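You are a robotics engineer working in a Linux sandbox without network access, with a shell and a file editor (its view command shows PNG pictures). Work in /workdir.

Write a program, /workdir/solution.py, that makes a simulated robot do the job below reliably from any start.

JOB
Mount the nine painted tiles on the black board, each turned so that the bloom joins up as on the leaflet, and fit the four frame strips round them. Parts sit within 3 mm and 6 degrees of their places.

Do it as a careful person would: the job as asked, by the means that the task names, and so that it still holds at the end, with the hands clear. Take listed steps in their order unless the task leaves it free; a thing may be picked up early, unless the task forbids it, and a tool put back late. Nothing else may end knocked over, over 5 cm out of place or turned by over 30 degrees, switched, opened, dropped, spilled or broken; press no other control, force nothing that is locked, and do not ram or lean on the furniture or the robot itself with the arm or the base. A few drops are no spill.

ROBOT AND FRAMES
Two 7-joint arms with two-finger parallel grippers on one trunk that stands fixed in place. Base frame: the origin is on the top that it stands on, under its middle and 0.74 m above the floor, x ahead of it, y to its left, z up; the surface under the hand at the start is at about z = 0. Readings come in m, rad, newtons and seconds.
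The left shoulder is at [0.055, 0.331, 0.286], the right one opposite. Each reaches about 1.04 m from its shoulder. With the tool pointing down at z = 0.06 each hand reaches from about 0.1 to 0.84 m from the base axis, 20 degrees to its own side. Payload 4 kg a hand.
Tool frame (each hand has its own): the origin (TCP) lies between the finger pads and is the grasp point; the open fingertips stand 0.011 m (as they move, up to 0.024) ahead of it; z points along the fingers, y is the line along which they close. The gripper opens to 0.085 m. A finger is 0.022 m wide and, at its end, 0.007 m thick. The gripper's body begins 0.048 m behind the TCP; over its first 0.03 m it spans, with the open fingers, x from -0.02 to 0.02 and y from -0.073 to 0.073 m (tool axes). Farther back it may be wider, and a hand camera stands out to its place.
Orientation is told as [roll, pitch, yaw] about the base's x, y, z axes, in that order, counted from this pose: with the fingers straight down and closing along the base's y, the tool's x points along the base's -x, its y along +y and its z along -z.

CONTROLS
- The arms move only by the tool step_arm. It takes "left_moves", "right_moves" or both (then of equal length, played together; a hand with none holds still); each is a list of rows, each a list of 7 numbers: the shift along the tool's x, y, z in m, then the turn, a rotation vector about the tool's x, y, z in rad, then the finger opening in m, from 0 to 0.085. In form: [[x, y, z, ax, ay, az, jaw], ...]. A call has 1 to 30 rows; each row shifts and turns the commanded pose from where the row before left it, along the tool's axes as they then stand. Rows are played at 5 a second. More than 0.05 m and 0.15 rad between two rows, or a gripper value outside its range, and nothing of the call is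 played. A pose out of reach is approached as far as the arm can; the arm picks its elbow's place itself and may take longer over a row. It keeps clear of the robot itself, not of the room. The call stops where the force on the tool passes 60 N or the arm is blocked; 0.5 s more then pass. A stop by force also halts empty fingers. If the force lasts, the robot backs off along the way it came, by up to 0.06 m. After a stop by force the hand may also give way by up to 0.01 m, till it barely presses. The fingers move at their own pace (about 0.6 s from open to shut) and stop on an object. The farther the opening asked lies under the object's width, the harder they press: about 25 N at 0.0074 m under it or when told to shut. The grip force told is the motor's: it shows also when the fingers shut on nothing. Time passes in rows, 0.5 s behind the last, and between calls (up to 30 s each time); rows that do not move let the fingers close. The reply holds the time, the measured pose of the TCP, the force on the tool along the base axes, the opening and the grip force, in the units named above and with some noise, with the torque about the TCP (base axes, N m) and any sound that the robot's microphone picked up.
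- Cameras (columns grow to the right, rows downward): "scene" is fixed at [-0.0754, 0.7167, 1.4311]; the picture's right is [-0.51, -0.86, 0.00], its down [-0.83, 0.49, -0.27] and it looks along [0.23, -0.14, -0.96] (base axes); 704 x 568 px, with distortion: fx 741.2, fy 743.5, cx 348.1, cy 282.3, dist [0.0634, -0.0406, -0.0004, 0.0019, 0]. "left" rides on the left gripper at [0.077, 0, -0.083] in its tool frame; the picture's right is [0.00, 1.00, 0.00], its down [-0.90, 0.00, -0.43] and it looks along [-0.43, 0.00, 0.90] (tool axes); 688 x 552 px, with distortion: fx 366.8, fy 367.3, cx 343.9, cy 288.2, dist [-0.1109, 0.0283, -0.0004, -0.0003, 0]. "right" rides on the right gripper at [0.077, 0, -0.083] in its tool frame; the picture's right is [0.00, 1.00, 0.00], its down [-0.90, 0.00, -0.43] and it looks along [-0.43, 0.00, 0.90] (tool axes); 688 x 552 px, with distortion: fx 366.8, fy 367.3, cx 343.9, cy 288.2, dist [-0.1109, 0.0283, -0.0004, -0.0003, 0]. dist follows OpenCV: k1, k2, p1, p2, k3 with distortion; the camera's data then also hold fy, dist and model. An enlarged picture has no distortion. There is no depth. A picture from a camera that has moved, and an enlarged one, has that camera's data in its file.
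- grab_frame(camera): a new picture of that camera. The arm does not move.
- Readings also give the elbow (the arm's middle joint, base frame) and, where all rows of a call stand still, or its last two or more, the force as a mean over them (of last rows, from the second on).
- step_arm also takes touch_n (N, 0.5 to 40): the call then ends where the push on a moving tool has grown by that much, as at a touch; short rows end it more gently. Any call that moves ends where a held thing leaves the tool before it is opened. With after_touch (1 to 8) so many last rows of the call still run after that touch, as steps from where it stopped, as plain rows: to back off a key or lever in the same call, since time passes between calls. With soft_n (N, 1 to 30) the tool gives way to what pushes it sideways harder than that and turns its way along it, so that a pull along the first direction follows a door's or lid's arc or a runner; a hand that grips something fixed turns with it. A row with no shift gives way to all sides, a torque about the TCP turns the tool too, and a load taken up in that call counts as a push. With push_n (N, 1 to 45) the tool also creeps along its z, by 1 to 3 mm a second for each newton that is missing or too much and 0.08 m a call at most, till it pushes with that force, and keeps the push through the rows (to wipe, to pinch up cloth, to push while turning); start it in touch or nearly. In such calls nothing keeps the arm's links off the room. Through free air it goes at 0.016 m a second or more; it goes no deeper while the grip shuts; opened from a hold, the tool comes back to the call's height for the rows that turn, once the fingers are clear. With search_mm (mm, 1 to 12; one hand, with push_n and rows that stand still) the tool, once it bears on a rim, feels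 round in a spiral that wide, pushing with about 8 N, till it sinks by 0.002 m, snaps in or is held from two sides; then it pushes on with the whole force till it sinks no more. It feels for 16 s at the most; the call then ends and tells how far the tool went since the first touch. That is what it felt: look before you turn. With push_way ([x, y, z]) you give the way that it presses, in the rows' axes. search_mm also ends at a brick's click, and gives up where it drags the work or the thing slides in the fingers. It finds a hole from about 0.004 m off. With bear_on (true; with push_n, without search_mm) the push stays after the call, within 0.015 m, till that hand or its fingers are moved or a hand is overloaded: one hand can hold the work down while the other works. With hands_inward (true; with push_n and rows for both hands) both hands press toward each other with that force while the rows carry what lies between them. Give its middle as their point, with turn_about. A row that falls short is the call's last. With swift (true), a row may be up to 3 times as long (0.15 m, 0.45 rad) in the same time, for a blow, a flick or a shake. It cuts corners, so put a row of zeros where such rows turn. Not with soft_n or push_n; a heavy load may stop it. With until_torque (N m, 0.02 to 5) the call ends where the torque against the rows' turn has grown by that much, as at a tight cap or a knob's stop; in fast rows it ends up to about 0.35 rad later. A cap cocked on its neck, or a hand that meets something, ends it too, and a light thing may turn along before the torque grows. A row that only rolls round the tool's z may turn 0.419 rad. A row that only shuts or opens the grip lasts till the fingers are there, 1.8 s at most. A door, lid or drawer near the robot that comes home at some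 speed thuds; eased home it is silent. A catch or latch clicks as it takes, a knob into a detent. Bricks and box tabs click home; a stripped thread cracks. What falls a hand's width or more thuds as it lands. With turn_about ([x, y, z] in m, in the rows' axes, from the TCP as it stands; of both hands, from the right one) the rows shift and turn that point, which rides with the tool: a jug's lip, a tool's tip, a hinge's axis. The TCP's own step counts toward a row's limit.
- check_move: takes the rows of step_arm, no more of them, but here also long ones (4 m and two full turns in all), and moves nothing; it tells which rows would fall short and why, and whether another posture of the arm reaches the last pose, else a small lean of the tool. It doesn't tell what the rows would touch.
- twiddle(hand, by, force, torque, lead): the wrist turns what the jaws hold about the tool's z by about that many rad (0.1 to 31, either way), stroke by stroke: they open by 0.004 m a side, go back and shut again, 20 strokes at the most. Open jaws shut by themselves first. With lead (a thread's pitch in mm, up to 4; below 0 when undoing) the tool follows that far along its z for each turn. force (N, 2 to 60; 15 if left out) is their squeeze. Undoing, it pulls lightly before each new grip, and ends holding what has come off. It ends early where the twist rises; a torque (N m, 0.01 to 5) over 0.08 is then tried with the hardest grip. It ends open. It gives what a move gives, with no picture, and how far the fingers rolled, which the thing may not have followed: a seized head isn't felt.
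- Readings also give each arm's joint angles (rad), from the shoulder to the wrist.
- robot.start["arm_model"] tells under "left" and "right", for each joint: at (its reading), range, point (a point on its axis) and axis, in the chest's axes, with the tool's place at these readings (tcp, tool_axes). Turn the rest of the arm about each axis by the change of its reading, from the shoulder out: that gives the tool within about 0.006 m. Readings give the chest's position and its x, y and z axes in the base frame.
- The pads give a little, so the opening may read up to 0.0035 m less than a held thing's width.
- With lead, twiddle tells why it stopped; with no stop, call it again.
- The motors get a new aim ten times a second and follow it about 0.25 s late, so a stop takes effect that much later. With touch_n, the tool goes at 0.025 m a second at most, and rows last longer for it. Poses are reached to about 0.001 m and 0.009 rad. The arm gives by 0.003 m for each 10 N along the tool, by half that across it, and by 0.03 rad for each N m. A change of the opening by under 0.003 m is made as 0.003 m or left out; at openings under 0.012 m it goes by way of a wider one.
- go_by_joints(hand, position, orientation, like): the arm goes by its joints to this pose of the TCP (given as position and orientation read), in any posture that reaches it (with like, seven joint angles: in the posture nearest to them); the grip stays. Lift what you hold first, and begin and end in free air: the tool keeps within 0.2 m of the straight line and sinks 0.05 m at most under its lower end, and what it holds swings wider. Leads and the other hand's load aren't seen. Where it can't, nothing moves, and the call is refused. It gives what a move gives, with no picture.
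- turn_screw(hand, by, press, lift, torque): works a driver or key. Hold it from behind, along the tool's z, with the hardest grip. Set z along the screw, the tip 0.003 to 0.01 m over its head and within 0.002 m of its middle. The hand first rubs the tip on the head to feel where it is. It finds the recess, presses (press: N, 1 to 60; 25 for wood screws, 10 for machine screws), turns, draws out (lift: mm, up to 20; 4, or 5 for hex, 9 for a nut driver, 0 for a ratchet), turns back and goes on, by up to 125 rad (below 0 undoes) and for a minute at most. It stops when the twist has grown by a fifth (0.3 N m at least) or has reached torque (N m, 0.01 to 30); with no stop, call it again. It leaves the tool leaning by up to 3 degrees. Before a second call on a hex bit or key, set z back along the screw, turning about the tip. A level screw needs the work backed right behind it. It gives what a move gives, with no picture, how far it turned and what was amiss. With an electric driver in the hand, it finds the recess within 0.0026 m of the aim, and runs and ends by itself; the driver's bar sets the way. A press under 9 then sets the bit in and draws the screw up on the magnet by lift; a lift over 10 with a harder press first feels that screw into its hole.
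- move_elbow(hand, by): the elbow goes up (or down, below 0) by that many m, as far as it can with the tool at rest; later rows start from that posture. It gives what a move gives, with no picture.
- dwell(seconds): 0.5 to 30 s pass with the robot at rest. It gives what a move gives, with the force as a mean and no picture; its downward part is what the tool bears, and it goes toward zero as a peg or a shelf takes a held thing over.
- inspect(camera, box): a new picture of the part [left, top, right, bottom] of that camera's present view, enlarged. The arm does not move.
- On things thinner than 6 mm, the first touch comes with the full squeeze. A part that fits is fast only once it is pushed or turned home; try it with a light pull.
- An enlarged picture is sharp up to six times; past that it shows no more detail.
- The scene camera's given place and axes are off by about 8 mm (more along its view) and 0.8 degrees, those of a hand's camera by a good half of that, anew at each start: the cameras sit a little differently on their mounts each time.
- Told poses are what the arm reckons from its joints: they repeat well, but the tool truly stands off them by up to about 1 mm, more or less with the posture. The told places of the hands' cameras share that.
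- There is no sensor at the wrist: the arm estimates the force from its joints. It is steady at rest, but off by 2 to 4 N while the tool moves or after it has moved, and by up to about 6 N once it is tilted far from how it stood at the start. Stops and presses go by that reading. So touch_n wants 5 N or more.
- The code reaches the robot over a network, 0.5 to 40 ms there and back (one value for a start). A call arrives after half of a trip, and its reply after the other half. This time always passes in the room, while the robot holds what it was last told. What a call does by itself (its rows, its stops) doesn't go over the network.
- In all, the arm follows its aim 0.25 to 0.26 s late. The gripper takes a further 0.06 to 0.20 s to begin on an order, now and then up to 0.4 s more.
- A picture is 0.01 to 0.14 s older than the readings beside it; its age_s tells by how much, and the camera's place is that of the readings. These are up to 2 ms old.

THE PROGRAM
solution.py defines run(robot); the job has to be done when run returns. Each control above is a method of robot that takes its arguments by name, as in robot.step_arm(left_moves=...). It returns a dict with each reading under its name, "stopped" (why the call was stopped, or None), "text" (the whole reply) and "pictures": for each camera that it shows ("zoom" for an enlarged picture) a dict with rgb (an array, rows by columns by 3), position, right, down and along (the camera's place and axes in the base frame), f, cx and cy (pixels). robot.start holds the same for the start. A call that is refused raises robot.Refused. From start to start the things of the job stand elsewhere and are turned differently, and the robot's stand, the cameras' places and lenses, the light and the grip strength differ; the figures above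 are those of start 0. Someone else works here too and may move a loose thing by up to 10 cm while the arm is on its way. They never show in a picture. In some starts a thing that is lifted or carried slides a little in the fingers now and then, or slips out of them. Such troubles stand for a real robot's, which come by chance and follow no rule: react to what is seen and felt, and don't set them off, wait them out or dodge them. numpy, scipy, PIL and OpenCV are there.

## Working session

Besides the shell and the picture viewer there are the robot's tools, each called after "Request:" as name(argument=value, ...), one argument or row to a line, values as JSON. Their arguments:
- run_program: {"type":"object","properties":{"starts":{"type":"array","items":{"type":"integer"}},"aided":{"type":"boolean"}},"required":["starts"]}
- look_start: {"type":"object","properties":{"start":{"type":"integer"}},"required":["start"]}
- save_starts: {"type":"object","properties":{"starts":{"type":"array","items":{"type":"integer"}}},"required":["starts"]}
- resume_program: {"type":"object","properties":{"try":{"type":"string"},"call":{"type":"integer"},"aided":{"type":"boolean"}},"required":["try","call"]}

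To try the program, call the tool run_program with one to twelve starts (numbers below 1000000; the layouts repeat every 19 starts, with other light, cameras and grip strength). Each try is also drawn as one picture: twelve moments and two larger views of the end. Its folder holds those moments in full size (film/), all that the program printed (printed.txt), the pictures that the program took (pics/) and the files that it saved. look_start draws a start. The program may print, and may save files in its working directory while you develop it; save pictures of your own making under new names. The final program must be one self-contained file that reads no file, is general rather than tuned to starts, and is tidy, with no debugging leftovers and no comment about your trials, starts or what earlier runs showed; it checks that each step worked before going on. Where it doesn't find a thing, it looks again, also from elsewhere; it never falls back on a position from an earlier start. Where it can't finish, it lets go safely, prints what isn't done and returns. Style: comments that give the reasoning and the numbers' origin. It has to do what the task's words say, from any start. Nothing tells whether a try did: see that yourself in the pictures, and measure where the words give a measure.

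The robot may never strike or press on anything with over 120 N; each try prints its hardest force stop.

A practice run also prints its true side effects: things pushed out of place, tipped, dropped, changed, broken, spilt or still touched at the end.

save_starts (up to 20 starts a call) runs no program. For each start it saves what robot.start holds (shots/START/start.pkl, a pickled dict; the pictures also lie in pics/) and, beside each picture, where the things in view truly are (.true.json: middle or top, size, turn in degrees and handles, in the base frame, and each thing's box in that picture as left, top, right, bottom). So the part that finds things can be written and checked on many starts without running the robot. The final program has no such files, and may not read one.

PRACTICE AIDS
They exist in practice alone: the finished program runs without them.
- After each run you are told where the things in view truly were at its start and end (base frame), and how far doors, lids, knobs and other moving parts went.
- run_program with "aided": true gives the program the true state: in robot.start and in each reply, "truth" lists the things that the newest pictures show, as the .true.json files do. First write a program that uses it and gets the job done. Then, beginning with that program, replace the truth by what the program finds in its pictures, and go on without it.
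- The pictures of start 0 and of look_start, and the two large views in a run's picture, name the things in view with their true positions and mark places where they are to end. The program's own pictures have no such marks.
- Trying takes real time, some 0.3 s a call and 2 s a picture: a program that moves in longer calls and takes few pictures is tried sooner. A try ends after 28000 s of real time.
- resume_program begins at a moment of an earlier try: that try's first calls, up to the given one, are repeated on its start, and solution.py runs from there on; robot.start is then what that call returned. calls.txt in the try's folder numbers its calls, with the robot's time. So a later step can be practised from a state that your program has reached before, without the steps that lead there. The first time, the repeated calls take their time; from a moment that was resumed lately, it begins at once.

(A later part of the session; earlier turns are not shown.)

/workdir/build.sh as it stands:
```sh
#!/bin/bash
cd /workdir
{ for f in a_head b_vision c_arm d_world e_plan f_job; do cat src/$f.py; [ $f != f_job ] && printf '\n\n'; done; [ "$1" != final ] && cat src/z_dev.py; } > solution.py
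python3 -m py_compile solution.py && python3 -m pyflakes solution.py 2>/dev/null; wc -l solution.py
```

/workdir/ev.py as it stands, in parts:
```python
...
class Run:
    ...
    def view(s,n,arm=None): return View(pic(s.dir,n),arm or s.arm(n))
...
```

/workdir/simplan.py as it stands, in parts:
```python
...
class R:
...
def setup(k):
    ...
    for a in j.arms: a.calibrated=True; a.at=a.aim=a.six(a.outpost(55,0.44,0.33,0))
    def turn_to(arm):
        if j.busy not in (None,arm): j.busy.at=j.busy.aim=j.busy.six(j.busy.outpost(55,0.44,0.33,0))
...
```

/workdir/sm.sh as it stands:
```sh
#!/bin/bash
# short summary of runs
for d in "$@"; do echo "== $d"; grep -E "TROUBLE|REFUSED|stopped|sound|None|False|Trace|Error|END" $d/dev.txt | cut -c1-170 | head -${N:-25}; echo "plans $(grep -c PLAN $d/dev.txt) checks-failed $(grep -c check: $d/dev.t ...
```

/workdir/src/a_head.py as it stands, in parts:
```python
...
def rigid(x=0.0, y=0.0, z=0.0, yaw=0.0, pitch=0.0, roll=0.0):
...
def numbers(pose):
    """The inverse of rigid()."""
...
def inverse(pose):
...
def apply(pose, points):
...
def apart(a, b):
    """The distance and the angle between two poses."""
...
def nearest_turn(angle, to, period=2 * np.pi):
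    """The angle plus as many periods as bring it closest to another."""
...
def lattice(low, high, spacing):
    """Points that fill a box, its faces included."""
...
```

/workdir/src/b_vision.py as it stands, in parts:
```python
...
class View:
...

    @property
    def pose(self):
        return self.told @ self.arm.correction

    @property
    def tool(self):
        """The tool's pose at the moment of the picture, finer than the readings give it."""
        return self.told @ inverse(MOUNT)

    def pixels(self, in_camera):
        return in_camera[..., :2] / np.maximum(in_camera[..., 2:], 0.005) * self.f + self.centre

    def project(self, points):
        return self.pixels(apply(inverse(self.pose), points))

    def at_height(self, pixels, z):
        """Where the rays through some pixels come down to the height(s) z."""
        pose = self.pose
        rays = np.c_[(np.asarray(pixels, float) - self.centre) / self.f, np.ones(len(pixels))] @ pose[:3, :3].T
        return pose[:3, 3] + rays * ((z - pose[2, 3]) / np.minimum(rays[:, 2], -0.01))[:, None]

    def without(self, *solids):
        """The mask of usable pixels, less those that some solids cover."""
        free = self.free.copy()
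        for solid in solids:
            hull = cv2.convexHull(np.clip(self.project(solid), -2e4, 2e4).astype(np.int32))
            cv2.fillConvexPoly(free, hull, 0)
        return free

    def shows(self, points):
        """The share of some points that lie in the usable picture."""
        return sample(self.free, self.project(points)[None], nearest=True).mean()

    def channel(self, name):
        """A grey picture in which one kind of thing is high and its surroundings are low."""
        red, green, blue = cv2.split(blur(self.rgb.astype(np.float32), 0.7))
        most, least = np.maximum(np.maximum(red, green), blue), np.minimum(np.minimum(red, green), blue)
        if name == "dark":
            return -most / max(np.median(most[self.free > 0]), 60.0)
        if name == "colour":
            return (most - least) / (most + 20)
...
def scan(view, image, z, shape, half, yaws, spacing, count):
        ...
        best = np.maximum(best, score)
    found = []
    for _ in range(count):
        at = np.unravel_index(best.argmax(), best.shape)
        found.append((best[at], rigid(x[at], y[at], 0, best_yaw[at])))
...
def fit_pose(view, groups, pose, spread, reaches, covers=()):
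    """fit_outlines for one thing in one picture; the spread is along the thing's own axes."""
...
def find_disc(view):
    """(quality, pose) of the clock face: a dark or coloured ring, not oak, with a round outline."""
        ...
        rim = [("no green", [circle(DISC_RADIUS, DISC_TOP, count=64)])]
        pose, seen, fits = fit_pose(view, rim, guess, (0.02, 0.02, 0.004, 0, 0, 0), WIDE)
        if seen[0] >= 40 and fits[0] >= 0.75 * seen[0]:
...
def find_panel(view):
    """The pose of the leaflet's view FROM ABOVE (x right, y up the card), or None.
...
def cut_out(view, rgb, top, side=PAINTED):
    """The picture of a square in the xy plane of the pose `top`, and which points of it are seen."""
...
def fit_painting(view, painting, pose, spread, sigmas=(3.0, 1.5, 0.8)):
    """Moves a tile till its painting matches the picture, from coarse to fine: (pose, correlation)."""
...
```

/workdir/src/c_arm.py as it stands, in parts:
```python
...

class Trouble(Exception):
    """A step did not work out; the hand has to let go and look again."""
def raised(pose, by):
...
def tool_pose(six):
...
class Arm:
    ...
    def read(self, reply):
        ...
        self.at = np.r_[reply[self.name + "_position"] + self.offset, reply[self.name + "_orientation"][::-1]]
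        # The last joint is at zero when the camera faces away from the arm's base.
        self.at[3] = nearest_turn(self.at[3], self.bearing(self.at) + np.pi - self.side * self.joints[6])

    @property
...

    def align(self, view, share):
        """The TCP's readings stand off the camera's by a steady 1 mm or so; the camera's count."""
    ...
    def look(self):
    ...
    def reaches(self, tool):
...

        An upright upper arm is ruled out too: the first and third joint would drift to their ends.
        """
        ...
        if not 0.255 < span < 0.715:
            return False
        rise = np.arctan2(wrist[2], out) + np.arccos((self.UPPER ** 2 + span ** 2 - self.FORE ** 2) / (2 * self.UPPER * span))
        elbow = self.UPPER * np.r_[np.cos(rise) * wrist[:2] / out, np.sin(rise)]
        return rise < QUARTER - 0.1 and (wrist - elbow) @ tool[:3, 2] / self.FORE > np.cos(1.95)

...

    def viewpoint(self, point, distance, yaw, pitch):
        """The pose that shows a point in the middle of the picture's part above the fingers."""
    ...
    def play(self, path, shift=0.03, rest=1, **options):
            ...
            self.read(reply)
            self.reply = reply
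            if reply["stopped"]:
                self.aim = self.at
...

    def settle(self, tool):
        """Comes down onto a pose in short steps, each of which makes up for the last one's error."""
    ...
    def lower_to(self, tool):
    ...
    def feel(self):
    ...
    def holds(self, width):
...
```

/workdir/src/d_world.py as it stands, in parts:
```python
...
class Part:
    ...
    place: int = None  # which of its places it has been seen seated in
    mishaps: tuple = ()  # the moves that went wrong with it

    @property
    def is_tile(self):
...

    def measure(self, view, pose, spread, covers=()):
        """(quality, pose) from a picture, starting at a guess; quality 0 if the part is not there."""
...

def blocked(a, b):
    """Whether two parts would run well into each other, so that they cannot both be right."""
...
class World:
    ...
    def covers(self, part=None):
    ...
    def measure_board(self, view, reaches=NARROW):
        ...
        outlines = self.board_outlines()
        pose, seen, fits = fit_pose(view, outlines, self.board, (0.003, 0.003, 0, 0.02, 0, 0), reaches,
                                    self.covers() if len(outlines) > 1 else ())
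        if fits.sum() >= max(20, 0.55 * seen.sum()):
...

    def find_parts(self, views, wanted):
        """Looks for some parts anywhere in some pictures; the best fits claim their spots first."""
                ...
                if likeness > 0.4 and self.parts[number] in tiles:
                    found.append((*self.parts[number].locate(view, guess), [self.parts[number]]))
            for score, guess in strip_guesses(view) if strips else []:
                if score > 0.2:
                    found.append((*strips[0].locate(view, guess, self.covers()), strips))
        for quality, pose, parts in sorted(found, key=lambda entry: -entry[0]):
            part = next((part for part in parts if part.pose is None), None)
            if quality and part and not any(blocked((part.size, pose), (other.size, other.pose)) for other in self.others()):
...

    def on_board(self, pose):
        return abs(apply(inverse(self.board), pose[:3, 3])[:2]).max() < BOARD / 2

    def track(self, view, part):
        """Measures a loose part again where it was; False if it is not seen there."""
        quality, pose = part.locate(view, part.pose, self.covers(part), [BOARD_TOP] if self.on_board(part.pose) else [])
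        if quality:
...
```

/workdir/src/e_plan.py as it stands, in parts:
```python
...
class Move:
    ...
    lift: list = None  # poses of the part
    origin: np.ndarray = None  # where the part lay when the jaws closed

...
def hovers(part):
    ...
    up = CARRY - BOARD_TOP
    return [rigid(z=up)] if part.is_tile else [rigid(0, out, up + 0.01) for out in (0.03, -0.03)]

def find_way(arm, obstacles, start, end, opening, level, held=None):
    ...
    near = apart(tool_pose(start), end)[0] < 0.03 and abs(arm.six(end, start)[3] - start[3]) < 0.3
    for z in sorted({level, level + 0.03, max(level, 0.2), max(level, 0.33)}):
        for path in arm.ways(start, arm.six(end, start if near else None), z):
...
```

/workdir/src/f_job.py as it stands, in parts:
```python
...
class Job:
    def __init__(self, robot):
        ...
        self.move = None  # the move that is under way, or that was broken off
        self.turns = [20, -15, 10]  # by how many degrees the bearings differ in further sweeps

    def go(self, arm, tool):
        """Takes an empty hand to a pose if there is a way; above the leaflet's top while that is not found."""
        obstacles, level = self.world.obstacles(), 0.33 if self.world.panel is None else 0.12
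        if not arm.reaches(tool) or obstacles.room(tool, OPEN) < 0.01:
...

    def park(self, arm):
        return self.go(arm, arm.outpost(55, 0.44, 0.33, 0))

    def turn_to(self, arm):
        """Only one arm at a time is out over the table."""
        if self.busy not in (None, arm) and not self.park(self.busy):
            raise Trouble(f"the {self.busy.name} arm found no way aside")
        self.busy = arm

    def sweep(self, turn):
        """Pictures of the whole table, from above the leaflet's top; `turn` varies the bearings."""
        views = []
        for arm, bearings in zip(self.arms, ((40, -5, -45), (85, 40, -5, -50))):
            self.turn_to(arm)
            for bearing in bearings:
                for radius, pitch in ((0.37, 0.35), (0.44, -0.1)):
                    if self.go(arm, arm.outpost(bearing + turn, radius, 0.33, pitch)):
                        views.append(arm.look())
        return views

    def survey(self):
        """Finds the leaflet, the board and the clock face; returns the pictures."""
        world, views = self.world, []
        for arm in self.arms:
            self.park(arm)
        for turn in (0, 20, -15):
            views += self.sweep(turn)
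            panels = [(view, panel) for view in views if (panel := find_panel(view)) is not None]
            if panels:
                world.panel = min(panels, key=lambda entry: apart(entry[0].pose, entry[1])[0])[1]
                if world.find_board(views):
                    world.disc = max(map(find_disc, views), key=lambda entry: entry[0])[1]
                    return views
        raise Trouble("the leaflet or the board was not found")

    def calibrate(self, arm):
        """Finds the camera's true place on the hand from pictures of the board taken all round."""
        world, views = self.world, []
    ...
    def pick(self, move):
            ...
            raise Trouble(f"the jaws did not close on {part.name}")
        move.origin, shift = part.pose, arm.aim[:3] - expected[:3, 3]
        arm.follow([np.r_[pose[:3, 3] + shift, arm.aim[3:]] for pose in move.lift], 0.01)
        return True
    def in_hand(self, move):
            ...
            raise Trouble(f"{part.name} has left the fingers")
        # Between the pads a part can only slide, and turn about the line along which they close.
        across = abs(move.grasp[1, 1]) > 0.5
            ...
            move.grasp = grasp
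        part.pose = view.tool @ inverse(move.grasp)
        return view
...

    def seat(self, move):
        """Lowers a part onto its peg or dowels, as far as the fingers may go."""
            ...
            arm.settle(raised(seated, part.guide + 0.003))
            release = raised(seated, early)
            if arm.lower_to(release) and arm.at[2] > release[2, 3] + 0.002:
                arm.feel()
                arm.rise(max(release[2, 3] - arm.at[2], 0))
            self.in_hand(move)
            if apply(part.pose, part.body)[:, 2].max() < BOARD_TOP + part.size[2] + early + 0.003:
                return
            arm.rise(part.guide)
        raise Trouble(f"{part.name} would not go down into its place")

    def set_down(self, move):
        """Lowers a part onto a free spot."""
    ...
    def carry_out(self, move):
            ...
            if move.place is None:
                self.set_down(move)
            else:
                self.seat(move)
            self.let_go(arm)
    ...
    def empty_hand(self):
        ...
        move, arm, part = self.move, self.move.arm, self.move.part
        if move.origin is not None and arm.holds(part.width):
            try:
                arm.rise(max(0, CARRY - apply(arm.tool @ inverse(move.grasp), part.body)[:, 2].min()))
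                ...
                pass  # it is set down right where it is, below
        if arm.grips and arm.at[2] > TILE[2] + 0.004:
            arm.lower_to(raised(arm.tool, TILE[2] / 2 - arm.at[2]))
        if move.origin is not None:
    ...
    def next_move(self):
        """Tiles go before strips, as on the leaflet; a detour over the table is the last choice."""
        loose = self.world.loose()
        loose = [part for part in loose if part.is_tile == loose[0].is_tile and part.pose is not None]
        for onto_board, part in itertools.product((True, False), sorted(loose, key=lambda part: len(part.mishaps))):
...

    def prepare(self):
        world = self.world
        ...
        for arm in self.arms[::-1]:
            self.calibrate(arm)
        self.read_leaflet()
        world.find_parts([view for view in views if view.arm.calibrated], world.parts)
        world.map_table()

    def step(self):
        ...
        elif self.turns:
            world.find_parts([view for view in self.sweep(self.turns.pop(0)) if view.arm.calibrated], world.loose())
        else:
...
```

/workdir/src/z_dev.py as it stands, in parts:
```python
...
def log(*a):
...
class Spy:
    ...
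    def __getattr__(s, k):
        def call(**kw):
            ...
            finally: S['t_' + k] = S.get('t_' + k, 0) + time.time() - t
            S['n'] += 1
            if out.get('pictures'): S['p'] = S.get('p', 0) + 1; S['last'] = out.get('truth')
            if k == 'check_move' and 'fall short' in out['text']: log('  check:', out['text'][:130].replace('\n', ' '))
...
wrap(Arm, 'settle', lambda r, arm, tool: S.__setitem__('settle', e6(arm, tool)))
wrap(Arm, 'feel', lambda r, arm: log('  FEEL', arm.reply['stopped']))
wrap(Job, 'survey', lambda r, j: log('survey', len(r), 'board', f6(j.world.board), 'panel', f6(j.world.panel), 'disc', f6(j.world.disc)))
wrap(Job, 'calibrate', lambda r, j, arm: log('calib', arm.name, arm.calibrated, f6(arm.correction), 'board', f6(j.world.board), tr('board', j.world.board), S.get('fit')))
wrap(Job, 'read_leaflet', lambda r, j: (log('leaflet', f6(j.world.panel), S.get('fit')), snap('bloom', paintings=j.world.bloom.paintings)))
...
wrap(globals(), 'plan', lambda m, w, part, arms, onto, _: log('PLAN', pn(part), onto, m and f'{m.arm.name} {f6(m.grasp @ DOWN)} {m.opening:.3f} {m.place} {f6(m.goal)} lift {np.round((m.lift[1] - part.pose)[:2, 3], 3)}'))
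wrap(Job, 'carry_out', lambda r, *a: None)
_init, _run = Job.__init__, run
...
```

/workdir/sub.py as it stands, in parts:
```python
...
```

```bash
cd /workdir; cat > p17.py <<'E'
from sub import sub
sub('c_arm',
("""        # The last joint is at zero when the camera faces away from the arm's base.
        self.at[3] = nearest_turn(self.at[3], self.bearing(self.at) + np.pi - self.side * self.joints[6])
""","""        # The wrist's two rolls add up to zero when the camera is on the side away from the arm's base.
        twist = self.joints[4] + self.joints[6]
        self.at[3] = nearest_turn(self.at[3], self.bearing(self.at) + np.pi - self.side * twist)
"""),
("""    def align(self""","""    @property
    def flipped(self):
        return self.joints[5] < 0

    def align(self"""),
(("        An upright upper arm is ruled","    def viewpoint"),
'''        Two postures are ruled out too, as the joints drift to their ends from there: an upright
        upper arm, and a tool that leans outward as far as the forearm, where the wrist flips over.
        """
        wrist = self.wrist(tool)
        span, out = np.linalg.norm(wrist), np.hypot(*wrist[:2])
        if not 0.255 < span < 0.715:
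            return False
        rise = np.arctan2(wrist[2], out) + np.arccos((self.UPPER ** 2 + span ** 2 - self.FORE ** 2) / (2 * self.UPPER * span))
        # Directions in the arm's upright plane, as outward + i upward.
        forearm = (complex(out, wrist[2]) - self.UPPER * np.exp(1j * rise)) / self.FORE
        bend = forearm * complex(tool[:2, 2] @ wrist[:2] / out, -tool[2, 2])
        return rise < QUARTER - 0.1 and bend.real > np.cos(1.95) and bend.imag > 0.1

    def outpost(self, bearing, radius, pitch=0.0, yaw=None):
        """A high pose at a bearing toward the arm's own side; without a yaw, the camera looks nearly outward."""
        bearing *= self.side
        x, y = self.base + radius * np.array([np.cos(bearing), np.sin(bearing)])
        return tool_pose((x, y, HIGH, bearing + self.side * 0.35 if yaw is None else yaw, pitch, 0))

'''),
("            self.reply = reply\n",""),
("""    def settle(self""",'''    def unwind(self, bearing):
        """Goes to an outpost by the joints, into the plain posture; False if the robot finds no way."""
        six = self.six(self.outpost(bearing, 0.44))
        try:
            self.read(self.robot.go_by_joints(hand=self.name, position=six[:3].tolist(),
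                                              orientation=[0, 0, float(nearest_turn(six[3], 0))],
                                              like=[-bearing, 0.25, 0, 1.5, 0, 1.3, np.pi - 0.35]))
        except self.robot.Refused:
            return False
        self.aim = self.at
        return True

    def settle(self'''),
("class Trouble(Exception):","HIGH = 0.33  # at this height a hand passes over the leaflet, the tallest thing on the table\n\n\nclass Trouble(Exception):"),
)
sub('d_world',
("    mishaps: tuple = ()  # the moves that went wrong with it\n","    mishaps: tuple = ()  # the moves that went wrong with it\n    put_off: int = 0  # how often no move was found for it\n"),
(("    def measure(self, view","def blocked("),
'''    @property
    def sockets(self):
        """The middles of the openings in its underside."""
        return [(x, 0, -self.size[2] / 2) for x in ((0,) if self.is_tile else (-DOWEL_ALONG, DOWEL_ALONG))]

    def measure(self, view, pose, spread, covers=()):
        """(quality, pose) from a picture, starting at a guess; quality 0 if the part is not there."""
        if self.is_tile:
            pose, match = fit_painting(view, self.painting, pose, spread)
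            # Other things match by up to 0.4. From afar the finest lines are lost, which lowers a true match.
            return match * (match > (0.7 if apart(view.pose, pose)[0] < 0.35 else 0.55)), pose
        pose, seen, fits = fit_pose(view, STRIP_OUTLINES, pose, spread, WIDE, covers)
        return fits.sum() * (fits[0] >= max(40, 0.6 * seen[0])), pose

    def locate(self, view, guess, covers=(), levels=()):
        """As measure(), for a part at rest: flat on the table or on one of some levels, unless it clearly is not."""
        if self.is_tile and view.shows(apply(guess, TILE_FACE)) < 0.9:
            return 0, guess
        free = self.measure(view, guess, FREE, covers)
        near = free[1] if free[0] else guess
        z = min(np.r_[0, levels] + self.size[2] / 2, key=lambda z: abs(z - near[2, 3]))
        x, y, _ = view.at_height(view.project(near[None, :3, 3]), z)[0]
        flat = self.measure(view, rigid(x, y, z, numbers(near)[3]), FLAT, covers)
        # Three more unknowns always fit a little better: by up to 2 % for a painting, 15 % for an outline.
        best, spread = (free, FREE) if free[0] > flat[0] * (1.03 if self.is_tile else 1.2) else (flat, FLAT)
        # Only the mitres tell a strip's long side from its short one, and in the frame they are hidden.
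        if not self.is_tile and (z < BOARD_TOP or best is free):
            turned = self.measure(view, best[1] @ HALF_TURN, spread, covers)
            if turned[0] > best[0] + 2:
                return turned
        return best

    def study(self, view):
        """A close picture gives a tile's painting more truly than the leaflet, unless the glaze shines."""
        if self.is_tile and self.measure(view, self.pose, FLAT)[0] > 0.9:
            self.painting = cut_out(view, view.rgb.astype(np.float32), self.pose @ TILE_TOP)

    def grasp_in(self, view, grasp):
        """A grasp as a picture of the held part shows it now.

        Between the pads a part can only slide, and turn about the line along which they close.
        """
        across = abs(grasp[1, 1]) > 0.5
        spread = (0.01, 0.001, 0.01, 0.01, 0.2, 0.01) if across else (0.001, 0.01, 0.01, 0.01, 0.01, 0.2)
        for down, along in itertools.product((0, 0.005, 0.01), (0, 0.006, -0.006)):
            guess = rigid(z=-down) @ view.tool @ rigid(along) @ inverse(grasp)
            quality, pose = self.measure(view, guess, spread)
            if quality:
                return inverse(pose) @ view.tool
        return grasp


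'''),
("(0.003, 0.003, 0, 0.02, 0, 0), reaches,\n                                    self.covers() if len(outlines) > 1 else ())",
 "(0.003, 0.003, 0, 0.005, 0, 0), reaches,\n                                    self.covers() if len(outlines) > 1 else ())"),
("""        found = []
        for part in wanted:
""","""        found = []
        for part in wanted:
"""),
("""                    found.append((*self.parts[number].locate(view, guess), [self.parts[number]]))
""","""                    found.append((view, *self.parts[number].locate(view, guess, levels=self.levels(guess)), [self.parts[number]]))
"""),
("""                    found.append((*strips[0].locate(view, guess, self.covers()), strips))
        for quality, pose, parts in sorted(found, key=lambda entry: -entry[0]):
""","""                    found.append((view, *strips[0].locate(view, guess, self.covers(), self.levels(guess)), strips))
        for _, quality, pose, parts in sorted(found, key=lambda entry: (not entry[0].arm.calibrated, -entry[1])):
"""),
(("    def on_board(self","    def track("),
'''    def levels(self, pose):
        """What a part near some pose may lie on, besides the table."""
        return [BOARD_TOP] if abs(apply(inverse(self.board), pose[:3, 3])[:2]).max() < BOARD / 2 else []

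'''),
("[BOARD_TOP] if self.on_board(part.pose) else [])","self.levels(part.pose))"),
("    def find_parts(self",'''    def find_disc(self, views):
        self.disc = max(map(find_disc, views), key=lambda entry: entry[0])[1]

    def find_parts(self'''),
)
sub('b_vision',("(0.02, 0.02, 0.004, 0, 0, 0), WIDE)","(0.02, 0.02, 0.002, 0, 0, 0), WIDE)"))
sub('e_plan',
("    origin: np.ndarray = None  # where the part lay when the jaws closed","    origin: np.ndarray = None  # once the jaws have closed: where the part could be put back"),
("for out in (0.03, -0.03)]","for out in (0.045, 0.03, -0.03)]"),
("max(level, 0.33)}","max(level, HIGH)}"),
)
sub('f_job',
("        self.turns = [20, -15, 10]  # by how many degrees the bearings differ in further sweeps","        self.turns = [0.35, -0.25, 0.15]  # by how much the bearings differ in further sweeps"),
("0.33 if self.world.panel is None else 0.12","HIGH if self.world.panel is None else 0.12"),
(("    def park(self","    def turn_to"),'''    def park(self, arm):
        """Takes a hand aside; by the joints if its wrist has flipped or it finds no other way."""
        if not arm.flipped and self.go(arm, arm.outpost(0.95, 0.44)):
            return True
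        if not self.go(arm, arm.outpost(arm.side * arm.bearing(arm.at), 0.44, yaw=arm.at[3])):
            arm.rise(max(HIGH - arm.at[2], 0))
        return any(map(arm.unwind, (0.95, 1.3, 0.6, 0.2))) or self.go(arm, arm.outpost(0.95, 0.44))

'''),
(("    def sweep(self","    def calibrate"),'''    def sweep(self, turn):
        """Pictures of the whole table from high up; `turn` varies the bearings."""
        views = []
        for arm, bearings in zip(self.arms, ((0.7, -0.1, -0.8), (1.5, 0.7, -0.1, -0.9))):
            self.turn_to(arm)
            for bearing in bearings:
                for radius, pitch in ((0.37, 0.35), (0.5, 0)):
                    if self.go(arm, arm.outpost(bearing + turn, radius, pitch)):
                        views.append(arm.look())
        return views

    def survey(self):
        """Finds the leaflet, the board and the clock face; returns the pictures."""
        world, views = self.world, []
        for arm in self.arms:
            self.park(arm)
        for turn in (0, *self.turns):
            views += self.sweep(turn)
            panels = [(view, panel) for view in views if (panel := find_panel(view)) is not None]
            if panels:
                world.panel = min(panels, key=lambda entry: apart(entry[0].pose, entry[1])[0])[1]
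                if world.find_board(views):
                    world.find_disc(views)
                    return views
        raise Trouble("the leaflet or the board was not found")

'''),
(("    def calibrate","        self.turn_to(arm)\n        middle"),'''    def calibrate(self, arm, sweep):
        """Finds the camera's true place on the hand from pictures of the board taken all round.

        The sweep's pictures are taken from other places, which tells a turn of the camera from one of the board.
        """
        world = self.world
        face = apply(world.board, lattice(SLAB.min(0), SLAB.max(0), 0.04))
        views = [view for view in sweep if view.arm is arm and view.shows(face) > 0.5]
'''),
("""            self.calibrate(arm)
        self.read_leaflet()
        world.find_parts([view for view in views if view.arm.calibrated], world.parts)
""","""            self.calibrate(arm, views)
        self.read_leaflet()
        world.find_disc(views)
        world.find_parts(views, world.parts)
"""),
("world.find_parts([view for view in self.sweep(self.turns.pop(0)) if view.arm.calibrated], world.loose())","world.find_parts(self.sweep(self.turns.pop(0)), world.loose())"),
("""            return False
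        arm.settle(raised(tool, 0.022))
""","""            return False
        part.study(view)
        arm.settle(raised(tool, 0.022))
"""),
("""        move.origin, shift = part.pose, arm.aim[:3] - expected[:3, 3]
""","""        move.origin, shift = rigid(*(move.lift[1] - move.lift[0])[:3, 3]) @ part.pose, arm.aim[:3] - expected[:3, 3]
"""),
(("        # Between the pads a part can only slide","        part.pose = view.tool @ inverse(move.grasp)"),"        move.grasp = part.grasp_in(view, move.grasp)\n"),
(("            release = raised(seated, early)","        raise Trouble(f\"{part.name} would not"),
'''            release = raised(seated, early)
            touched = arm.lower_to(release)
            if self.has_entered(move, early):
                return
            if touched:
                arm.feel()
                arm.rise(max(release[2, 3] - arm.at[2], 0))
                if self.has_entered(move, early):
                    return
            arm.rise(part.guide)
'''),
("    def seat(self",'''    def has_entered(self, move, early):
        """Whether the held part is far enough down its peg or both its dowels to be let go."""
        part = move.part
        self.in_hand(move)
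        return apply(part.pose, part.sockets)[:, 2].max() < BOARD_TOP + max(early + 0.002, 0.55 * part.guide)

    def seat(self'''),
("        if arm.grips and arm.at[2] > TILE[2] + 0.004:\n","        if arm.grips and not placed and arm.at[2] > TILE[2] + 0.004:\n"),
("        if move.origin is not None and arm.holds(part.width):\n","        placed = False\n        if move.origin is not None and arm.holds(part.width):\n"),
("                self.set_down(move)\n            except","                self.set_down(move)\n                placed = True\n            except"),
(("        loose = self.world.loose()\n        loose = [part","    def prepare"),
'''        for arm in self.arms:
            if arm.flipped:
                self.turn_to(arm)
                self.park(arm)
        loose = self.world.loose()
        loose = [part for part in loose if part.is_tile == loose[0].is_tile and part.pose is not None]
        loose.sort(key=lambda part: len(part.mishaps) + part.put_off)
        for onto_board, part in itertools.product((True, False), loose):
            if move := plan(self.world, part, self.ready_arms(), onto_board, self.turn_to):
                return move
            part.put_off += 1
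        return None

'''),
)
sub('z_dev',
("log('  FEEL', arm.reply['stopped'])","log('  FEEL', S.get('stopped'))"),
("            S['n'] += 1\n","            S['n'] += 1; S['stopped'] = out.get('stopped')\n"),
("lambda r, j, arm: log('calib'","lambda r, j, arm, _: log('calib'"),
("wrap(Job, 'carry_out'","wrap(Arm, 'unwind', lambda r, arm, b: log('UNWIND', arm.name, r, np.round(arm.joints, 2)))\nwrap(World, 'find_disc', lambda r, w, v: log('disc', f6(w.disc), tr('clock', w.disc)))\nwrap(Job, 'carry_out'"),
)
E
python3 p17.py && ./build.sh; cat simplan.py | head -50
```

```text
1583 solution.py
from ev import *
import sys
COL = "green yellow orange teal white red blue purple pink".split()
class R:
    def __init__(s,k): s.start=pickle.load(open(f'shots/{k}/start.pkl','rb'))
    def check_move(s,**k): return {'text':''}
def truth(k):
    T={}
    for f in glob.glob(f'shots/{k}/pics/*.true.json'):
        d=json.load(open(f)); d=d if isinstance(d,list) else d['things']
        for t in d: T[(t['name'],tuple(np.round(t['centre'],2)))]=t
    return list(T.values())
def setup(k):
    j=Job(R(k)); w=j.world; T=truth(k)
    P=lambda t,z: rigid(*t['centre'][:2],z,np.radians(t['yaw']))
    get=lambda n:[t for t in T if n in t['name']]
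    class B: paintings=[np.zeros(1)]*9
    w.learn(B); w.board=P(get('mounting board')[0],0)
    L=[t for t in get('leaflet') if np.hypot(*(np.array(t['centre'][:2])-w.board[:2,3]))<0.45]
    if not L: L=[dict(centre=[0.663,w.board[1,3]+0.05],yaw=-90)]; print('(leaflet guessed)',end=' ')
    w.panel=P(min(L,key=lambda t:np.hypot(*(np.array(t['centre'][:2])-w.board[:2,3]))),0)@rigid(0.102,-0.065)@PANEL_ON_CARD
    w.board=rigid(*w.board[:3,3],nearest_turn(numbers(w.board)[3],numbers(w.panel)[3],QUARTER))
    w.disc=rigid(*get('clock face')[0]['centre'][:2]) if get('clock face') else None
    for c,p in zip(COL,w.parts): p.pose=P(get(c+' bloom')[0],0.01) if get(c+' bloom') else None
    for t,p in zip(get('strip'),w.parts[9:]): p.pose=P(t,0.011)
    w.map_table()
    for a in j.arms: a.calibrated=True; a.at=a.aim=a.six(a.outpost(55,0.44,0.33,0))
    def turn_to(arm):
        if j.busy not in (None,arm): j.busy.at=j.busy.aim=j.busy.six(j.busy.outpost(55,0.44,0.33,0))
        j.busy=arm
    j.turn_to=turn_to
    return j
if __name__=='__main__':
  for k in map(int,sys.argv[1:]):
    j=setup(k); w=j.world; out=[]; t0=time.time()
    miss=[p for p in w.parts if p.pose is None]; w.parts=[p for p in w.parts if p.pose is not None]; names={id(p):(COL[i] if i<9 else f's{i-8}') for i,p in enumerate(sorted(w.parts+miss,key=lambda p:(not p.is_tile,p.name)))}
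    for _ in range(22):
        if not w.loose(): break
        m=j.next_move()
        if not m: out.append('STUCK '+' '.join(names[id(p)]+f6(p.pose) for p in w.loose())[:200]); break
        g=numbers(m.grasp@DOWN)
        out.append(f"{names[id(m.part)]}:{m.arm.name[0].upper()}{np.degrees(g[4]):.0f}"+('' if m.opening>m.part.width+.017 else f'o{(m.opening-m.part.width)*500:.0f}')+('' if abs(m.lift[1]-m.part.pose)[:2,3].max()<1e-6 else 'side')+('' if m.hover[1,3]>=0 else 'in')+('' if m.place is not None else '>TABLE'))
        m.part.pose=m.goal; m.part.place=m.place; m.arm.at=m.arm.aim=m.arm.six(raised(m.goal@m.grasp,LOOK))
    print(k,f'{time.time()-t0:.0f}s miss{len(miss)}',' '.join(out),flush=True)
```

```bash
cd /workdir; sed -i 's/outpost(55,0.44,0.33,0)/outpost(0.95,0.44)/g; s/a.calibrated=True;/a.calibrated=True; a.joints=[0,0,0,0,0,1,0];/' simplan.py; (OMP_NUM_THREADS=1 python3 simplan.py 0 2 4 6 8 10 12 14 16 18 > sp0.txt 2>&1 &  OMP_NUM_THREADS=1 python3 simplan.py 1 3 5 7 9 11 13 15 17 > sp1.txt 2>&1; wait); cat sp0.txt sp1.txt | sort -n | sed 's/green/g/;s/yellow/y/;s/orange/o/;s/teal/t/;s/white/w/;s/purple/pu/;s/pink/pi/' | cut -c1-220
```

```text
(leaflet guessed) 0 9s miss0 g:L14 y:L-0 o:L-0 t:L-0 w:L-0 red:L29 blue:L-0 pu:L-0 pi:L-0 s1:L-0 s2:L-0 s3:L-0 s4:L-0in
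(leaflet guessed) 16 7s miss0 g:L-0 y:L-0 o:L-0 t:L14 w:L-0 red:L-0 blue:L-0 pu:L-0 pi:L-0 s1:L-0 s2:L-0 s3:L-0 s4:L-0in
1 9s miss0 g:R-0 y:R-0 o:R-0 t:L-0 w:L-14 red:L-0 blue:L-0 pu:L-0 pi:L-0 s1:L-0 s2:R-0in s3:R-0 s4:R-0
2 9s miss0 g:L-0 y:L-0 o:L-0 t:L-0 w:R-0 red:R-14 blue:R-0 pu:R-0 pi:R14 s1:R-0 s2:R-0 s3:R-0in s4:R-0
3 12s miss0 g:R-0 y:R-0 o:R-0 t:R-0 w:R-0 red:R-0 blue:L-0 pu:R-0 pi:L-0 s1:L-0 s2:L-0 s3:L-0 s4:R-0side
4 10s miss0 g:R-0 y:L-0 o:R-0 t:R-0 w:R-0 red:R-0 blue:R14 pu:L-0 pi:R-0 s1:R-0o6 s2:R-0 s3:R14 s4:R-0
5 12s miss0 g:R14 y:R-0 o:R-0 t:R-0 w:R-0 red:R-0 blue:R-0 pu:L-0 pi:R14 s1:R-0o6 s2:R-0 s3:R-0in s4:R-0
6 10s miss0 g:R-0 y:L-0 o:R-0 t:R-0 w:R-0 red:R14 blue:R-0 pu:L-0 pi:R-0 s1:R-0 s2:R-0 s3:R-0 s4:R-0
7 10s miss0 g:R14 y:R-0 o:R-0 t:L-0 w:R-14 red:R-0 blue:L-0 pu:L-0 pi:L-0 s1:L-0 s2:L-0 s3:R-0 s4:R14
8 10s miss0 g:R-0 y:L-0 o:R-14 t:L-0 w:L-0 red:L14 blue:R-0 pu:L-0 pi:R-0 s1:R-0 s2:R-0 s3:R-0 s4:R-0
9 15s miss0 g:L-0o6 y:L-0 o:L-0 t:L14 w:L14 red:L-0 blue:L29 pu:L14 pi:L29 s1:L-0 s2:L-0 s3:R-0 s4:R-0
10 9s miss0 g:L29 y:L-0 o:R-0 t:L-0 w:L14 red:L-0 blue:R-0 pu:L-0 pi:L-0 s1:L-0 s2:L-0 s3:L-0 s4:L-0
11 11s miss0 g:L-0 y:L-0 o:L-0 t:R-0 w:L-0 red:L-0 blue:L-0 pu:R-0 pi:L14 s1:L-0o6 s2:L-0 s3:R-0in s4:R-0
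12 21s miss0 y:L-0 o:L-0 t:L14 w:L-0 red:L-0 blue:R-0 pu:L14 pi:L-0 g:L29>TABLE green:L-0 s1:L-0o6 s2:L-0o6 s3:L-0 s4:R-0
13 18s miss0 g:L-0 y:L-0 o:R-0 t:R-0 red:R-0 blue:L-0 pu:L-0 pi:R-0 w:L29>TABLE white:R-0 s1:R-0 s2:R-0 s3:L-0 s4:R-0
14 13s miss0 g:R-0 y:R-0 o:L-0 t:L-0 w:L-0 red:R-0 blue:R-0 pu:L-0 pi:R-0 s1:R-0 s2:L-0 s3:R-0 s4:R-0
15 9s miss0 g:R-0 y:R-0 o:R-0 t:L-0 w:R-0 red:R-0 blue:L-0 pu:L40 pi:L-0 s1:L-0 s2:L-0 s3:R-0side s4:R-0
17 17s miss0 g:R-0 y:L-0 o:L-0 t:L-0 w:L-0 red:R-0 pu:L-0 pi:L-0 blue:L29>TABLE blue:R-0 s1:R-0 s2:R-0o4 s3:R-0 s4:R-0
18 11s miss0 g:L-0 y:R-0 o:L-0 t:L-0 w:L-0 red:L-0 blue:R-0 pu:L-0 pi:L29 s1:L-0 s2:L-0 s3:R-0 s4:R-0
```

Request:
run_program(
  starts=[209,212,222,218],
  aided=true,
)

```text
start 209: the program ran to its end; ended at 707 s after 490 calls; force stops 0; side effects: none; picture: runs/018_start209/film.png
truly, at the start (base frame, m): black mounting board middle [0.39, 0.431, 0.018], turned -91.0 degrees; blue bloom tile middle [0.26, 0.903, 0.01], turned 149.0 degrees; purple bloom tile middle [0.292, 0.802, 0.01], turned -45.0 degrees; pink bloom tile middle [0.104, 0.656, 0.01], turned 49.0 degrees; teal bloom tile middle [0.381, 0.615, 0.01], turned 56.0 degrees; white bloom tile middle [0.095, 0.77, 0.01], turned 28.0 degrees; red bloom tile middle [0.19, 0.411, 0.01], turned 38.0 degrees; green bloom tile middle [0.107, 0.52, 0.01], turned 130.0 degrees; yellow bloom tile middle [0.552, 0.828, 0.01], turned -95.0 degrees; orange bloom tile middle [0.384, 0.718, 0.01], turned 35.0 degrees; oak frame strip middle [0.392, 0.265, 0.011], turned 3.0 degrees; oak frame strip middle [0.368, 0.214, 0.011], turned -175.0 degrees; oak frame strip middle [0.38, 0.154, 0.011], turned -4.0 degrees;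 oak frame strip middle [0.289, 0.072, 0.011], turned -6.0 degrees; painted clock face middle [0.358, -0.085, 0.048], turned -90.0 degrees; face rest middle [0.358, -0.085, 0.023], turned -90.0 degrees
truly, at the end (base frame, m): black mounting board middle [0.39, 0.431, 0.018], turned -91.0 degrees; blue bloom tile middle [0.324, 0.498, 0.023], turned -91.0 degrees; purple bloom tile middle [0.324, 0.432, 0.023], turned -92.0 degrees; pink bloom tile middle [0.322, 0.367, 0.023], turned -91.0 degrees; teal bloom tile middle [0.391, 0.497, 0.023], turned -91.0 degrees; white bloom tile middle [0.389, 0.431, 0.023], turned -91.0 degrees; red bloom tile middle [0.388, 0.365, 0.023], turned -91.0 degrees; green bloom tile middle [0.456, 0.495, 0.023], turned -91.0 degrees; yellow bloom tile middle [0.456, 0.43, 0.023], turned -91.0 degrees; orange bloom tile middle [0.454, 0.364, 0.023], turned -91.0 degrees; oak frame strip middle [0.503, 0.43, 0.024], turned -91.0 degrees; oak frame strip middle [0.392, 0.544, 0.024], turned -1.0 degrees; oak frame strip middle [0.387, 0.318, 0.024], turned 179.0 degrees; oak frame strip middle [0.277, 0.433, 0.024], turned 89.0 degrees; pin holder middle [0.403, -0.533, 0.013], turned -90.0 degrees; clock movement middle [0.268, -0.475, 0.025], turned -84.0 degrees
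Trouble: the board is not where it was
Trouble: the board is not where it was

start 212: the program ran to its end; ended at 66 s after 63 calls; force stops 0; side effects: none; picture: runs/018_start212/film.png
truly, at the start (base frame, m): black mounting board middle [0.368, -0.01, 0.018], turned -90.0 degrees; blue bloom tile middle [0.363, 0.353, 0.01], turned 162.0 degrees; purple bloom tile middle [0.255, 0.326, 0.01], turned 16.0 degrees; pink bloom tile middle [0.496, 0.369, 0.01], turned -110.0 degrees; teal bloom tile middle [0.444, 0.251, 0.01], turned -73.0 degrees; white bloom tile middle [0.166, 0.259, 0.01], turned -131.0 degrees; red bloom tile middle [0.128, 0.111, 0.01], turned 174.0 degrees; green bloom tile middle [0.349, 0.269, 0.01], turned 96.0 degrees; yellow bloom tile middle [0.33, 0.171, 0.01], turned 163.0 degrees; orange bloom tile middle [0.424, 0.16, 0.01], turned -38.0 degrees; oak frame strip middle [0.436, -0.18, 0.011], turned 172.0 degrees; oak frame strip middle [0.362, -0.237, 0.011], turned -179.0 degrees; oak frame strip middle [0.302, -0.298, 0.011], turned -9.0 degrees; oak frame strip middle [0.386, -0.44, 0.011], turned -168.0 degrees; leaflet middle [0.677, 0.006, 0.133], turned -89.0 degrees
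truly, at the end (base frame, m): black mounting board middle [0.368, -0.01, 0.018], turned -90.0 degrees; blue bloom tile middle [0.363, 0.353, 0.01], turned 162.0 degrees; purple bloom tile middle [0.255, 0.326, 0.01], turned 16.0 degrees; pink bloom tile middle [0.496, 0.369, 0.01], turned -110.0 degrees; teal bloom tile middle [0.444, 0.251, 0.01], turned -73.0 degrees; white bloom tile middle [0.166, 0.259, 0.01], turned -131.0 degrees; red bloom tile middle [0.128, 0.111, 0.01], turned 174.0 degrees; green bloom tile middle [0.349, 0.269, 0.01], turned 96.0 degrees; yellow bloom tile middle [0.33, 0.171, 0.01], turned 163.0 degrees; orange bloom tile middle [0.424, 0.16, 0.01], turned -38.0 degrees; oak frame strip middle [0.436, -0.18, 0.011], turned 172.0 degrees; oak frame strip middle [0.362, -0.237, 0.011], turned -179.0 degrees; oak frame strip middle [0.302, -0.298, 0.011], turned -9.0 degrees; oak frame strip middle [0.386, -0.44, 0.011], turned -168.0 degrees; painted clock face middle [0.358, -0.535, 0.048], turned -90.0 degrees; face rest middle [0.358, -0.535, 0.023], turned -90.0 degrees
Trouble: the left arm did not arrive: it fell short
Not done: nothing is mounted, as the kit was not found.

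start 222: the program ran to its end; ended at 823 s after 576 calls; force stops 0; side effects: none; picture: runs/018_start222/film.png
truly, at the start (base frame, m): black mounting board middle [0.392, 0.033, 0.018], turned 170.0 degrees; blue bloom tile middle [0.369, 0.483, 0.01], turned -13.0 degrees; purple bloom tile middle [0.552, 0.28, 0.01], turned -117.0 degrees; pink bloom tile middle [0.158, 0.206, 0.01], turned -94.0 degrees; teal bloom tile middle [0.145, 0.042, 0.01], turned -120.0 degrees; red bloom tile middle [0.284, 0.258, 0.01], turned 80.0 degrees; green bloom tile middle [0.315, 0.394, 0.01], turned -17.0 degrees; yellow bloom tile middle [0.414, 0.324, 0.01], turned -64.0 degrees; orange bloom tile middle [0.186, 0.333, 0.01], turned -17.0 degrees; oak frame strip middle [0.348, -0.172, 0.011], turned -175.0 degrees; oak frame strip middle [0.43, -0.409, 0.011], turned 177.0 degrees; oak frame strip middle [0.24, -0.241, 0.011], turned 5.0 degrees; oak frame strip middle [0.437, -0.32, 0.011], turned 175.0 degrees; leaflet middle [0.662, -0.037, 0.133], turned -90.0 degrees
truly, at the end (base frame, m): black mounting board middle [0.392, 0.033, 0.018], turned 170.0 degrees; blue bloom tile middle [0.338, 0.109, 0.023], turned -100.0 degrees; purple bloom tile middle [0.327, 0.045, 0.023], turned -100.0 degrees; pink bloom tile middle [0.315, -0.021, 0.023], turned -100.0 degrees; teal bloom tile middle [0.403, 0.098, 0.023], turned -100.0 degrees; white bloom tile middle [0.391, 0.034, 0.023], turned -100.0 degrees; red bloom tile middle [0.38, -0.032, 0.023], turned -100.0 degrees; green bloom tile middle [0.467, 0.087, 0.023], turned -100.0 degrees; yellow bloom tile middle [0.456, 0.022, 0.023], turned -100.0 degrees; orange bloom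 tile middle [0.445, -0.044, 0.023], turned -100.0 degrees; oak frame strip middle [0.411, 0.145, 0.024], turned -10.0 degrees; oak frame strip middle [0.503, 0.014, 0.024], turned -100.0 degrees; oak frame strip middle [0.372, -0.078, 0.024], turned 170.0 degrees; oak frame strip middle [0.281, 0.053, 0.024], turned 80.0 degrees; painted clock face middle [0.358, -0.485, 0.048], turned -90.0 degrees; clock movement middle [0.268, -0.875, 0.025], turned -84.0 degrees
Trouble: the left arm did not arrive: stopped in row 5 (left hand): the held thing left the tool; the commanded pose is now the measured one
Trouble: there is no clear way for the tile for row 2, column 2
Trouble: the left arm did not arrive: it fell short
Trouble: the board is not where it was
Trouble: the right arm did not arrive: stopped in row 5 (right hand): the held thing left the tool; the commanded pose is now the measured one

start 218: the program ran to its end; ended at 641 s after 444 calls; force stops 0; side effects: none; picture: runs/018_start218/film.png
truly, at the start (base frame, m): black mounting board middle [0.245, 0.148, 0.018], turned 7.0 degrees; blue bloom tile middle [0.436, 0.453, 0.01], turned -159.0 degrees; purple bloom tile middle [0.561, 0.521, 0.01], turned -31.0 degrees; pink bloom tile middle [0.169, 0.421, 0.01], turned 22.0 degrees; teal bloom tile middle [0.517, 0.331, 0.01], turned 169.0 degrees; white bloom tile middle [0.141, 0.562, 0.01], turned 105.0 degrees; red bloom tile middle [0.319, 0.586, 0.01], turned 91.0 degrees; green bloom tile middle [0.357, 0.439, 0.01], turned 91.0 degrees; yellow bloom tile middle [0.438, 0.355, 0.01], turned 170.0 degrees; orange bloom tile middle [0.638, 0.397, 0.01], turned 138.0 degrees; oak frame strip middle [0.357,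 -0.171, 0.011], turned -19.0 degrees; oak frame strip middle [0.304, -0.049, 0.011], turned -5.0 degrees; oak frame strip middle [0.473, 0.106, 0.011], turned -94.0 degrees; oak frame strip middle [0.352, -0.285, 0.011], turned -4.0 degrees; leaflet middle [0.642, 0.024, 0.133], turned -100.0 degrees
truly, at the end (base frame, m): black mounting board middle [0.245, 0.148, 0.018], turned 7.0 degrees; blue bloom tile middle [0.172, 0.205, 0.023], turned -83.0 degrees; purple bloom tile middle [0.179, 0.141, 0.023], turned -83.0 degrees; pink bloom tile middle [0.187, 0.074, 0.023], turned -83.0 degrees; teal bloom tile middle [0.237, 0.213, 0.023], turned -83.0 degrees; white bloom tile middle [0.245, 0.148, 0.023], turned -83.0 degrees; red bloom tile middle [0.253, 0.083, 0.023], turned -82.0 degrees; green bloom tile middle [0.302, 0.222, 0.023], turned -82.0 degrees; yellow bloom tile middle [0.31, 0.156, 0.023], turned -83.0 degrees; orange bloom tile middle [0.318, 0.091, 0.023], turned -83.0 degrees; oak frame strip middle [0.232, 0.261, 0.024], turned 7.0 degrees; oak frame strip middle [0.259, 0.036, 0.024], turned -173.0 degrees; oak frame strip middle [0.357, 0.162, 0.024], turned -83.0 degrees; oak frame strip middle [0.133, 0.135, 0.024], turned 97.0 degrees; clock movement middle [0.268, -0.775, 0.025], turned -84.0 degrees; pin holder middle [0.403, -0.833, 0.013], turned -90.0 degrees
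```

```bash
cd /workdir; N=14 ./sm.sh runs/018_*; grep -h calib runs/018_*/dev.txt | cut -c1-150; grep -h "disc " runs/018_*/dev.txt | grep -v survey| cut -c1-100;  python3 - <<'E'
from ev import *
r=Run('018_start212')
for p,e in list(r.looks.items())[-6:]: print(p,e['arm'][0],np.round(e['at'],2),np.round(e['joints'],2))
E
```

```text
== runs/018_start209
[138 p35 251s]   track teal False (380.0 614.7 10.0 | 55.8 -0.0 0.0) true(381 615 10 | 56 t0) m0.96
[238 p55 352s]   track purple False (291.8 802.8 10.0 | -44.5 -0.0 0.0) true(292 802 10 | -45 t0) m0.97
[348 p77 454s]   board False (389.9 431.2 0.0 | -91.0 -0.0 0.0) true(390 431 18 | -91 t0) [1, 41]/[37, 45]
[348 p77 454s] TROUBLE in carry_out the board is not where it was
[382 p83 477s]   board False (390.3 430.6 0.0 | -91.1 -0.0 0.0) true(390 431 18 | -91 t0) [1, 37]/[37, 44]
[382 p83 477s] TROUBLE in carry_out the board is not where it was
[490 p102 537s] END {'t_check_move': 21, 't_step_arm': 282, 't_grab_frame': 78, 't_inspect': 1}
plans 15 checks-failed 0
== runs/018_start212
[56 p13 37s] TROUBLE in calibrate the left arm did not arrive: it fell short
[63 p13 41s] END {'t_check_move': 4, 't_step_arm': 21, 't_grab_frame': 12}
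plans 0 checks-failed 6
== runs/018_start218
[129 p34 231s]   track blue False (436.0 453.9 10.0 | -158.7 -0.0 0.0) true(436 453 10 | -159 t0) m0.41
[444 p94 514s] END {'t_check_move': 22, 't_step_arm': 265, 't_grab_frame': 68, 't_inspect': 1}
plans 13 checks-failed 0
== runs/018_start222
[211 p48 309s] PLAN white True None
[274 p60 373s]   stopped: stopped in row 5 (left hand): the held thing left the tool; the commanded p [[0.6, 0.9, -0.6]]
[274 p60 373s] TROUBLE in carry_out the left arm did not arrive: stopped in row 5 (left hand): the held thing left the tool; the commanded pose is now the measured one
[308 p67 410s] PLAN white True None
[334 p72 440s] PLAN white True None
[335 p72 447s] PLAN white False left (-0.0 -22.0 19.9 | -90.0 28.6 0.0) 0.070 None (170.2 242.5 10.0 | 118.0 0.0 0.0) lift [0. 0.]
[347 p74 456s] TROUBLE in carry_out there is no clear way for the tile for row 2, column 2
[369 p77 472s] PLAN white True None
[370 p77 477s] PLAN white False left (16.3 0.0 16.2 | 0.0 51.6 0.0) 0.064 None (341.6 440.2 10.0 | 141.4 0.0 0.0) lift [0. 0.]
[391 p81 489s]   SEAT white False []
[455 p94 525s]   board False (391.8 33.7 -0.2 | -99.9 -0.0 0.0) true(392 33 18 | 170 t0) [1, 21]/[35, 27]
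[455 p94 525s] TROUBLE in carry_out the board is not where it was
[484 p99 543s]   stopped: stopped in row 5 (right hand): the held thing left the tool; the commanded  [[1.0, -0.6, 0.0]]
[484 p99 543s] TROUBLE in carry_out the right arm did not arrive: stopped in row 5 (right hand): the held thing left the tool; the commanded pose is now the measured one
plans 24 checks-failed 0
[67 p20 58s] calib left True (-3.0 -1.8 0.9 | -0.2 0.1 -0.2) board (389.8 431.0 -0.1 | -91.1 -0.0 0.0) true(390 431 18 | -91 t0) [1773, 1786, 1414]/[1
[77 p22 71s] calib right True (1.6 -1.4 2.5 | 0.4 -0.5 -0.2) board (389.2 431.7 0.0 | -91.1 -0.0 0.0) true(390 431 18 | -91 t0) [441, 511, 358]/[483, 
[56 p13 37s] TROUBLE in calibrate the left arm did not arrive: it fell short
[67 p20 56s] calib left True (3.1 -2.2 -10.0 | 0.4 0.1 -0.1) board (244.3 148.8 0.4 | -83.0 -0.0 0.0) true(245 148 18 | 7 t0) [1611, 1386, 1243]/[1656
[92 p26 78s] calib right True (-2.0 -3.8 -1.2 | 0.1 0.0 -0.1) board (243.7 147.0 0.4 | -83.1 -0.0 0.0) true(245 148 18 | 7 t0) [1527, 1388, 1099]/[158
[67 p20 57s] calib left True (1.9 1.5 -5.5 | -0.3 0.1 0.3) board (391.8 33.7 -0.3 | -99.9 -0.0 0.0) true(392 33 18 | 170 t0) [1727, 1548, 1317]/[1800,
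[94 p26 78s] calib right True (-6.3 2.0 6.2 | -0.1 -0.4 -0.1) board (391.2 33.8 -0.2 | -99.9 -0.0 0.0) true(392 33 18 | 170 t0) [1623, 1575, 1178]/[17
[49 p14 40s] disc (356.3 -85.0 1.2 | 0.0 -0.0 0.0) true(358 -85 48 | -90 t0)
[85 p24 82s] disc (357.0 -84.8 -0.1 | 0.0 -0.0 0.0) 
[44 p12 30s] disc (362.5 -532.7 1.4 | 0.0 -0.0 0.0) true(358 -535 48 | -90 t0)
[49 p14 39s] disc (359.8 -388.2 0.1 | 0.0 -0.0 0.0) true(268 -775 25 | -84 t0)
[102 p28 86s] disc (356.9 -386.3 0.2 | 0.0 -0.0 0.0) true(268 -775 25 | -84 t0)
[49 p14 41s] disc (364.3 -476.9 1.0 | 0.0 -0.0 0.0) true(358 -485 48 | -90 t0)
[105 p28 90s] disc (357.6 -484.8 -0.2 | 0.0 -0.0 0.0) true(358 -485 48 | -90 t0)
8 l [0.09 0.83 0.33 1.85 0.   0.  ] [ 0.98 -0.84  1.61  1.22  0.87  1.78  2.18]
9 l [0.34 0.57 0.33 1.05 0.35 0.  ] [ 1.62 -0.84  1.56  1.38  0.55  1.91  2.11]
10 l [0.44 0.65 0.33 1.05 0.   0.  ] [ 1.78 -0.83  1.64  1.21  0.85  1.77  2.19]
11 l [ 0.43  0.29  0.33  0.25  0.35 -0.  ] [ 2.42 -0.83  1.57  1.38  0.54  1.9   2.12]
12 l [ 0.56  0.28  0.33  0.25  0.   -0.  ] [ 2.58 -0.82  1.65  1.22  0.84  1.75  2.2 ]
13 l [ 0.31  0.02  0.21 -0.43 -0.25 -0.  ] [ 3.06 -0.65  1.59  2.05  0.97  1.14  1.68]
```

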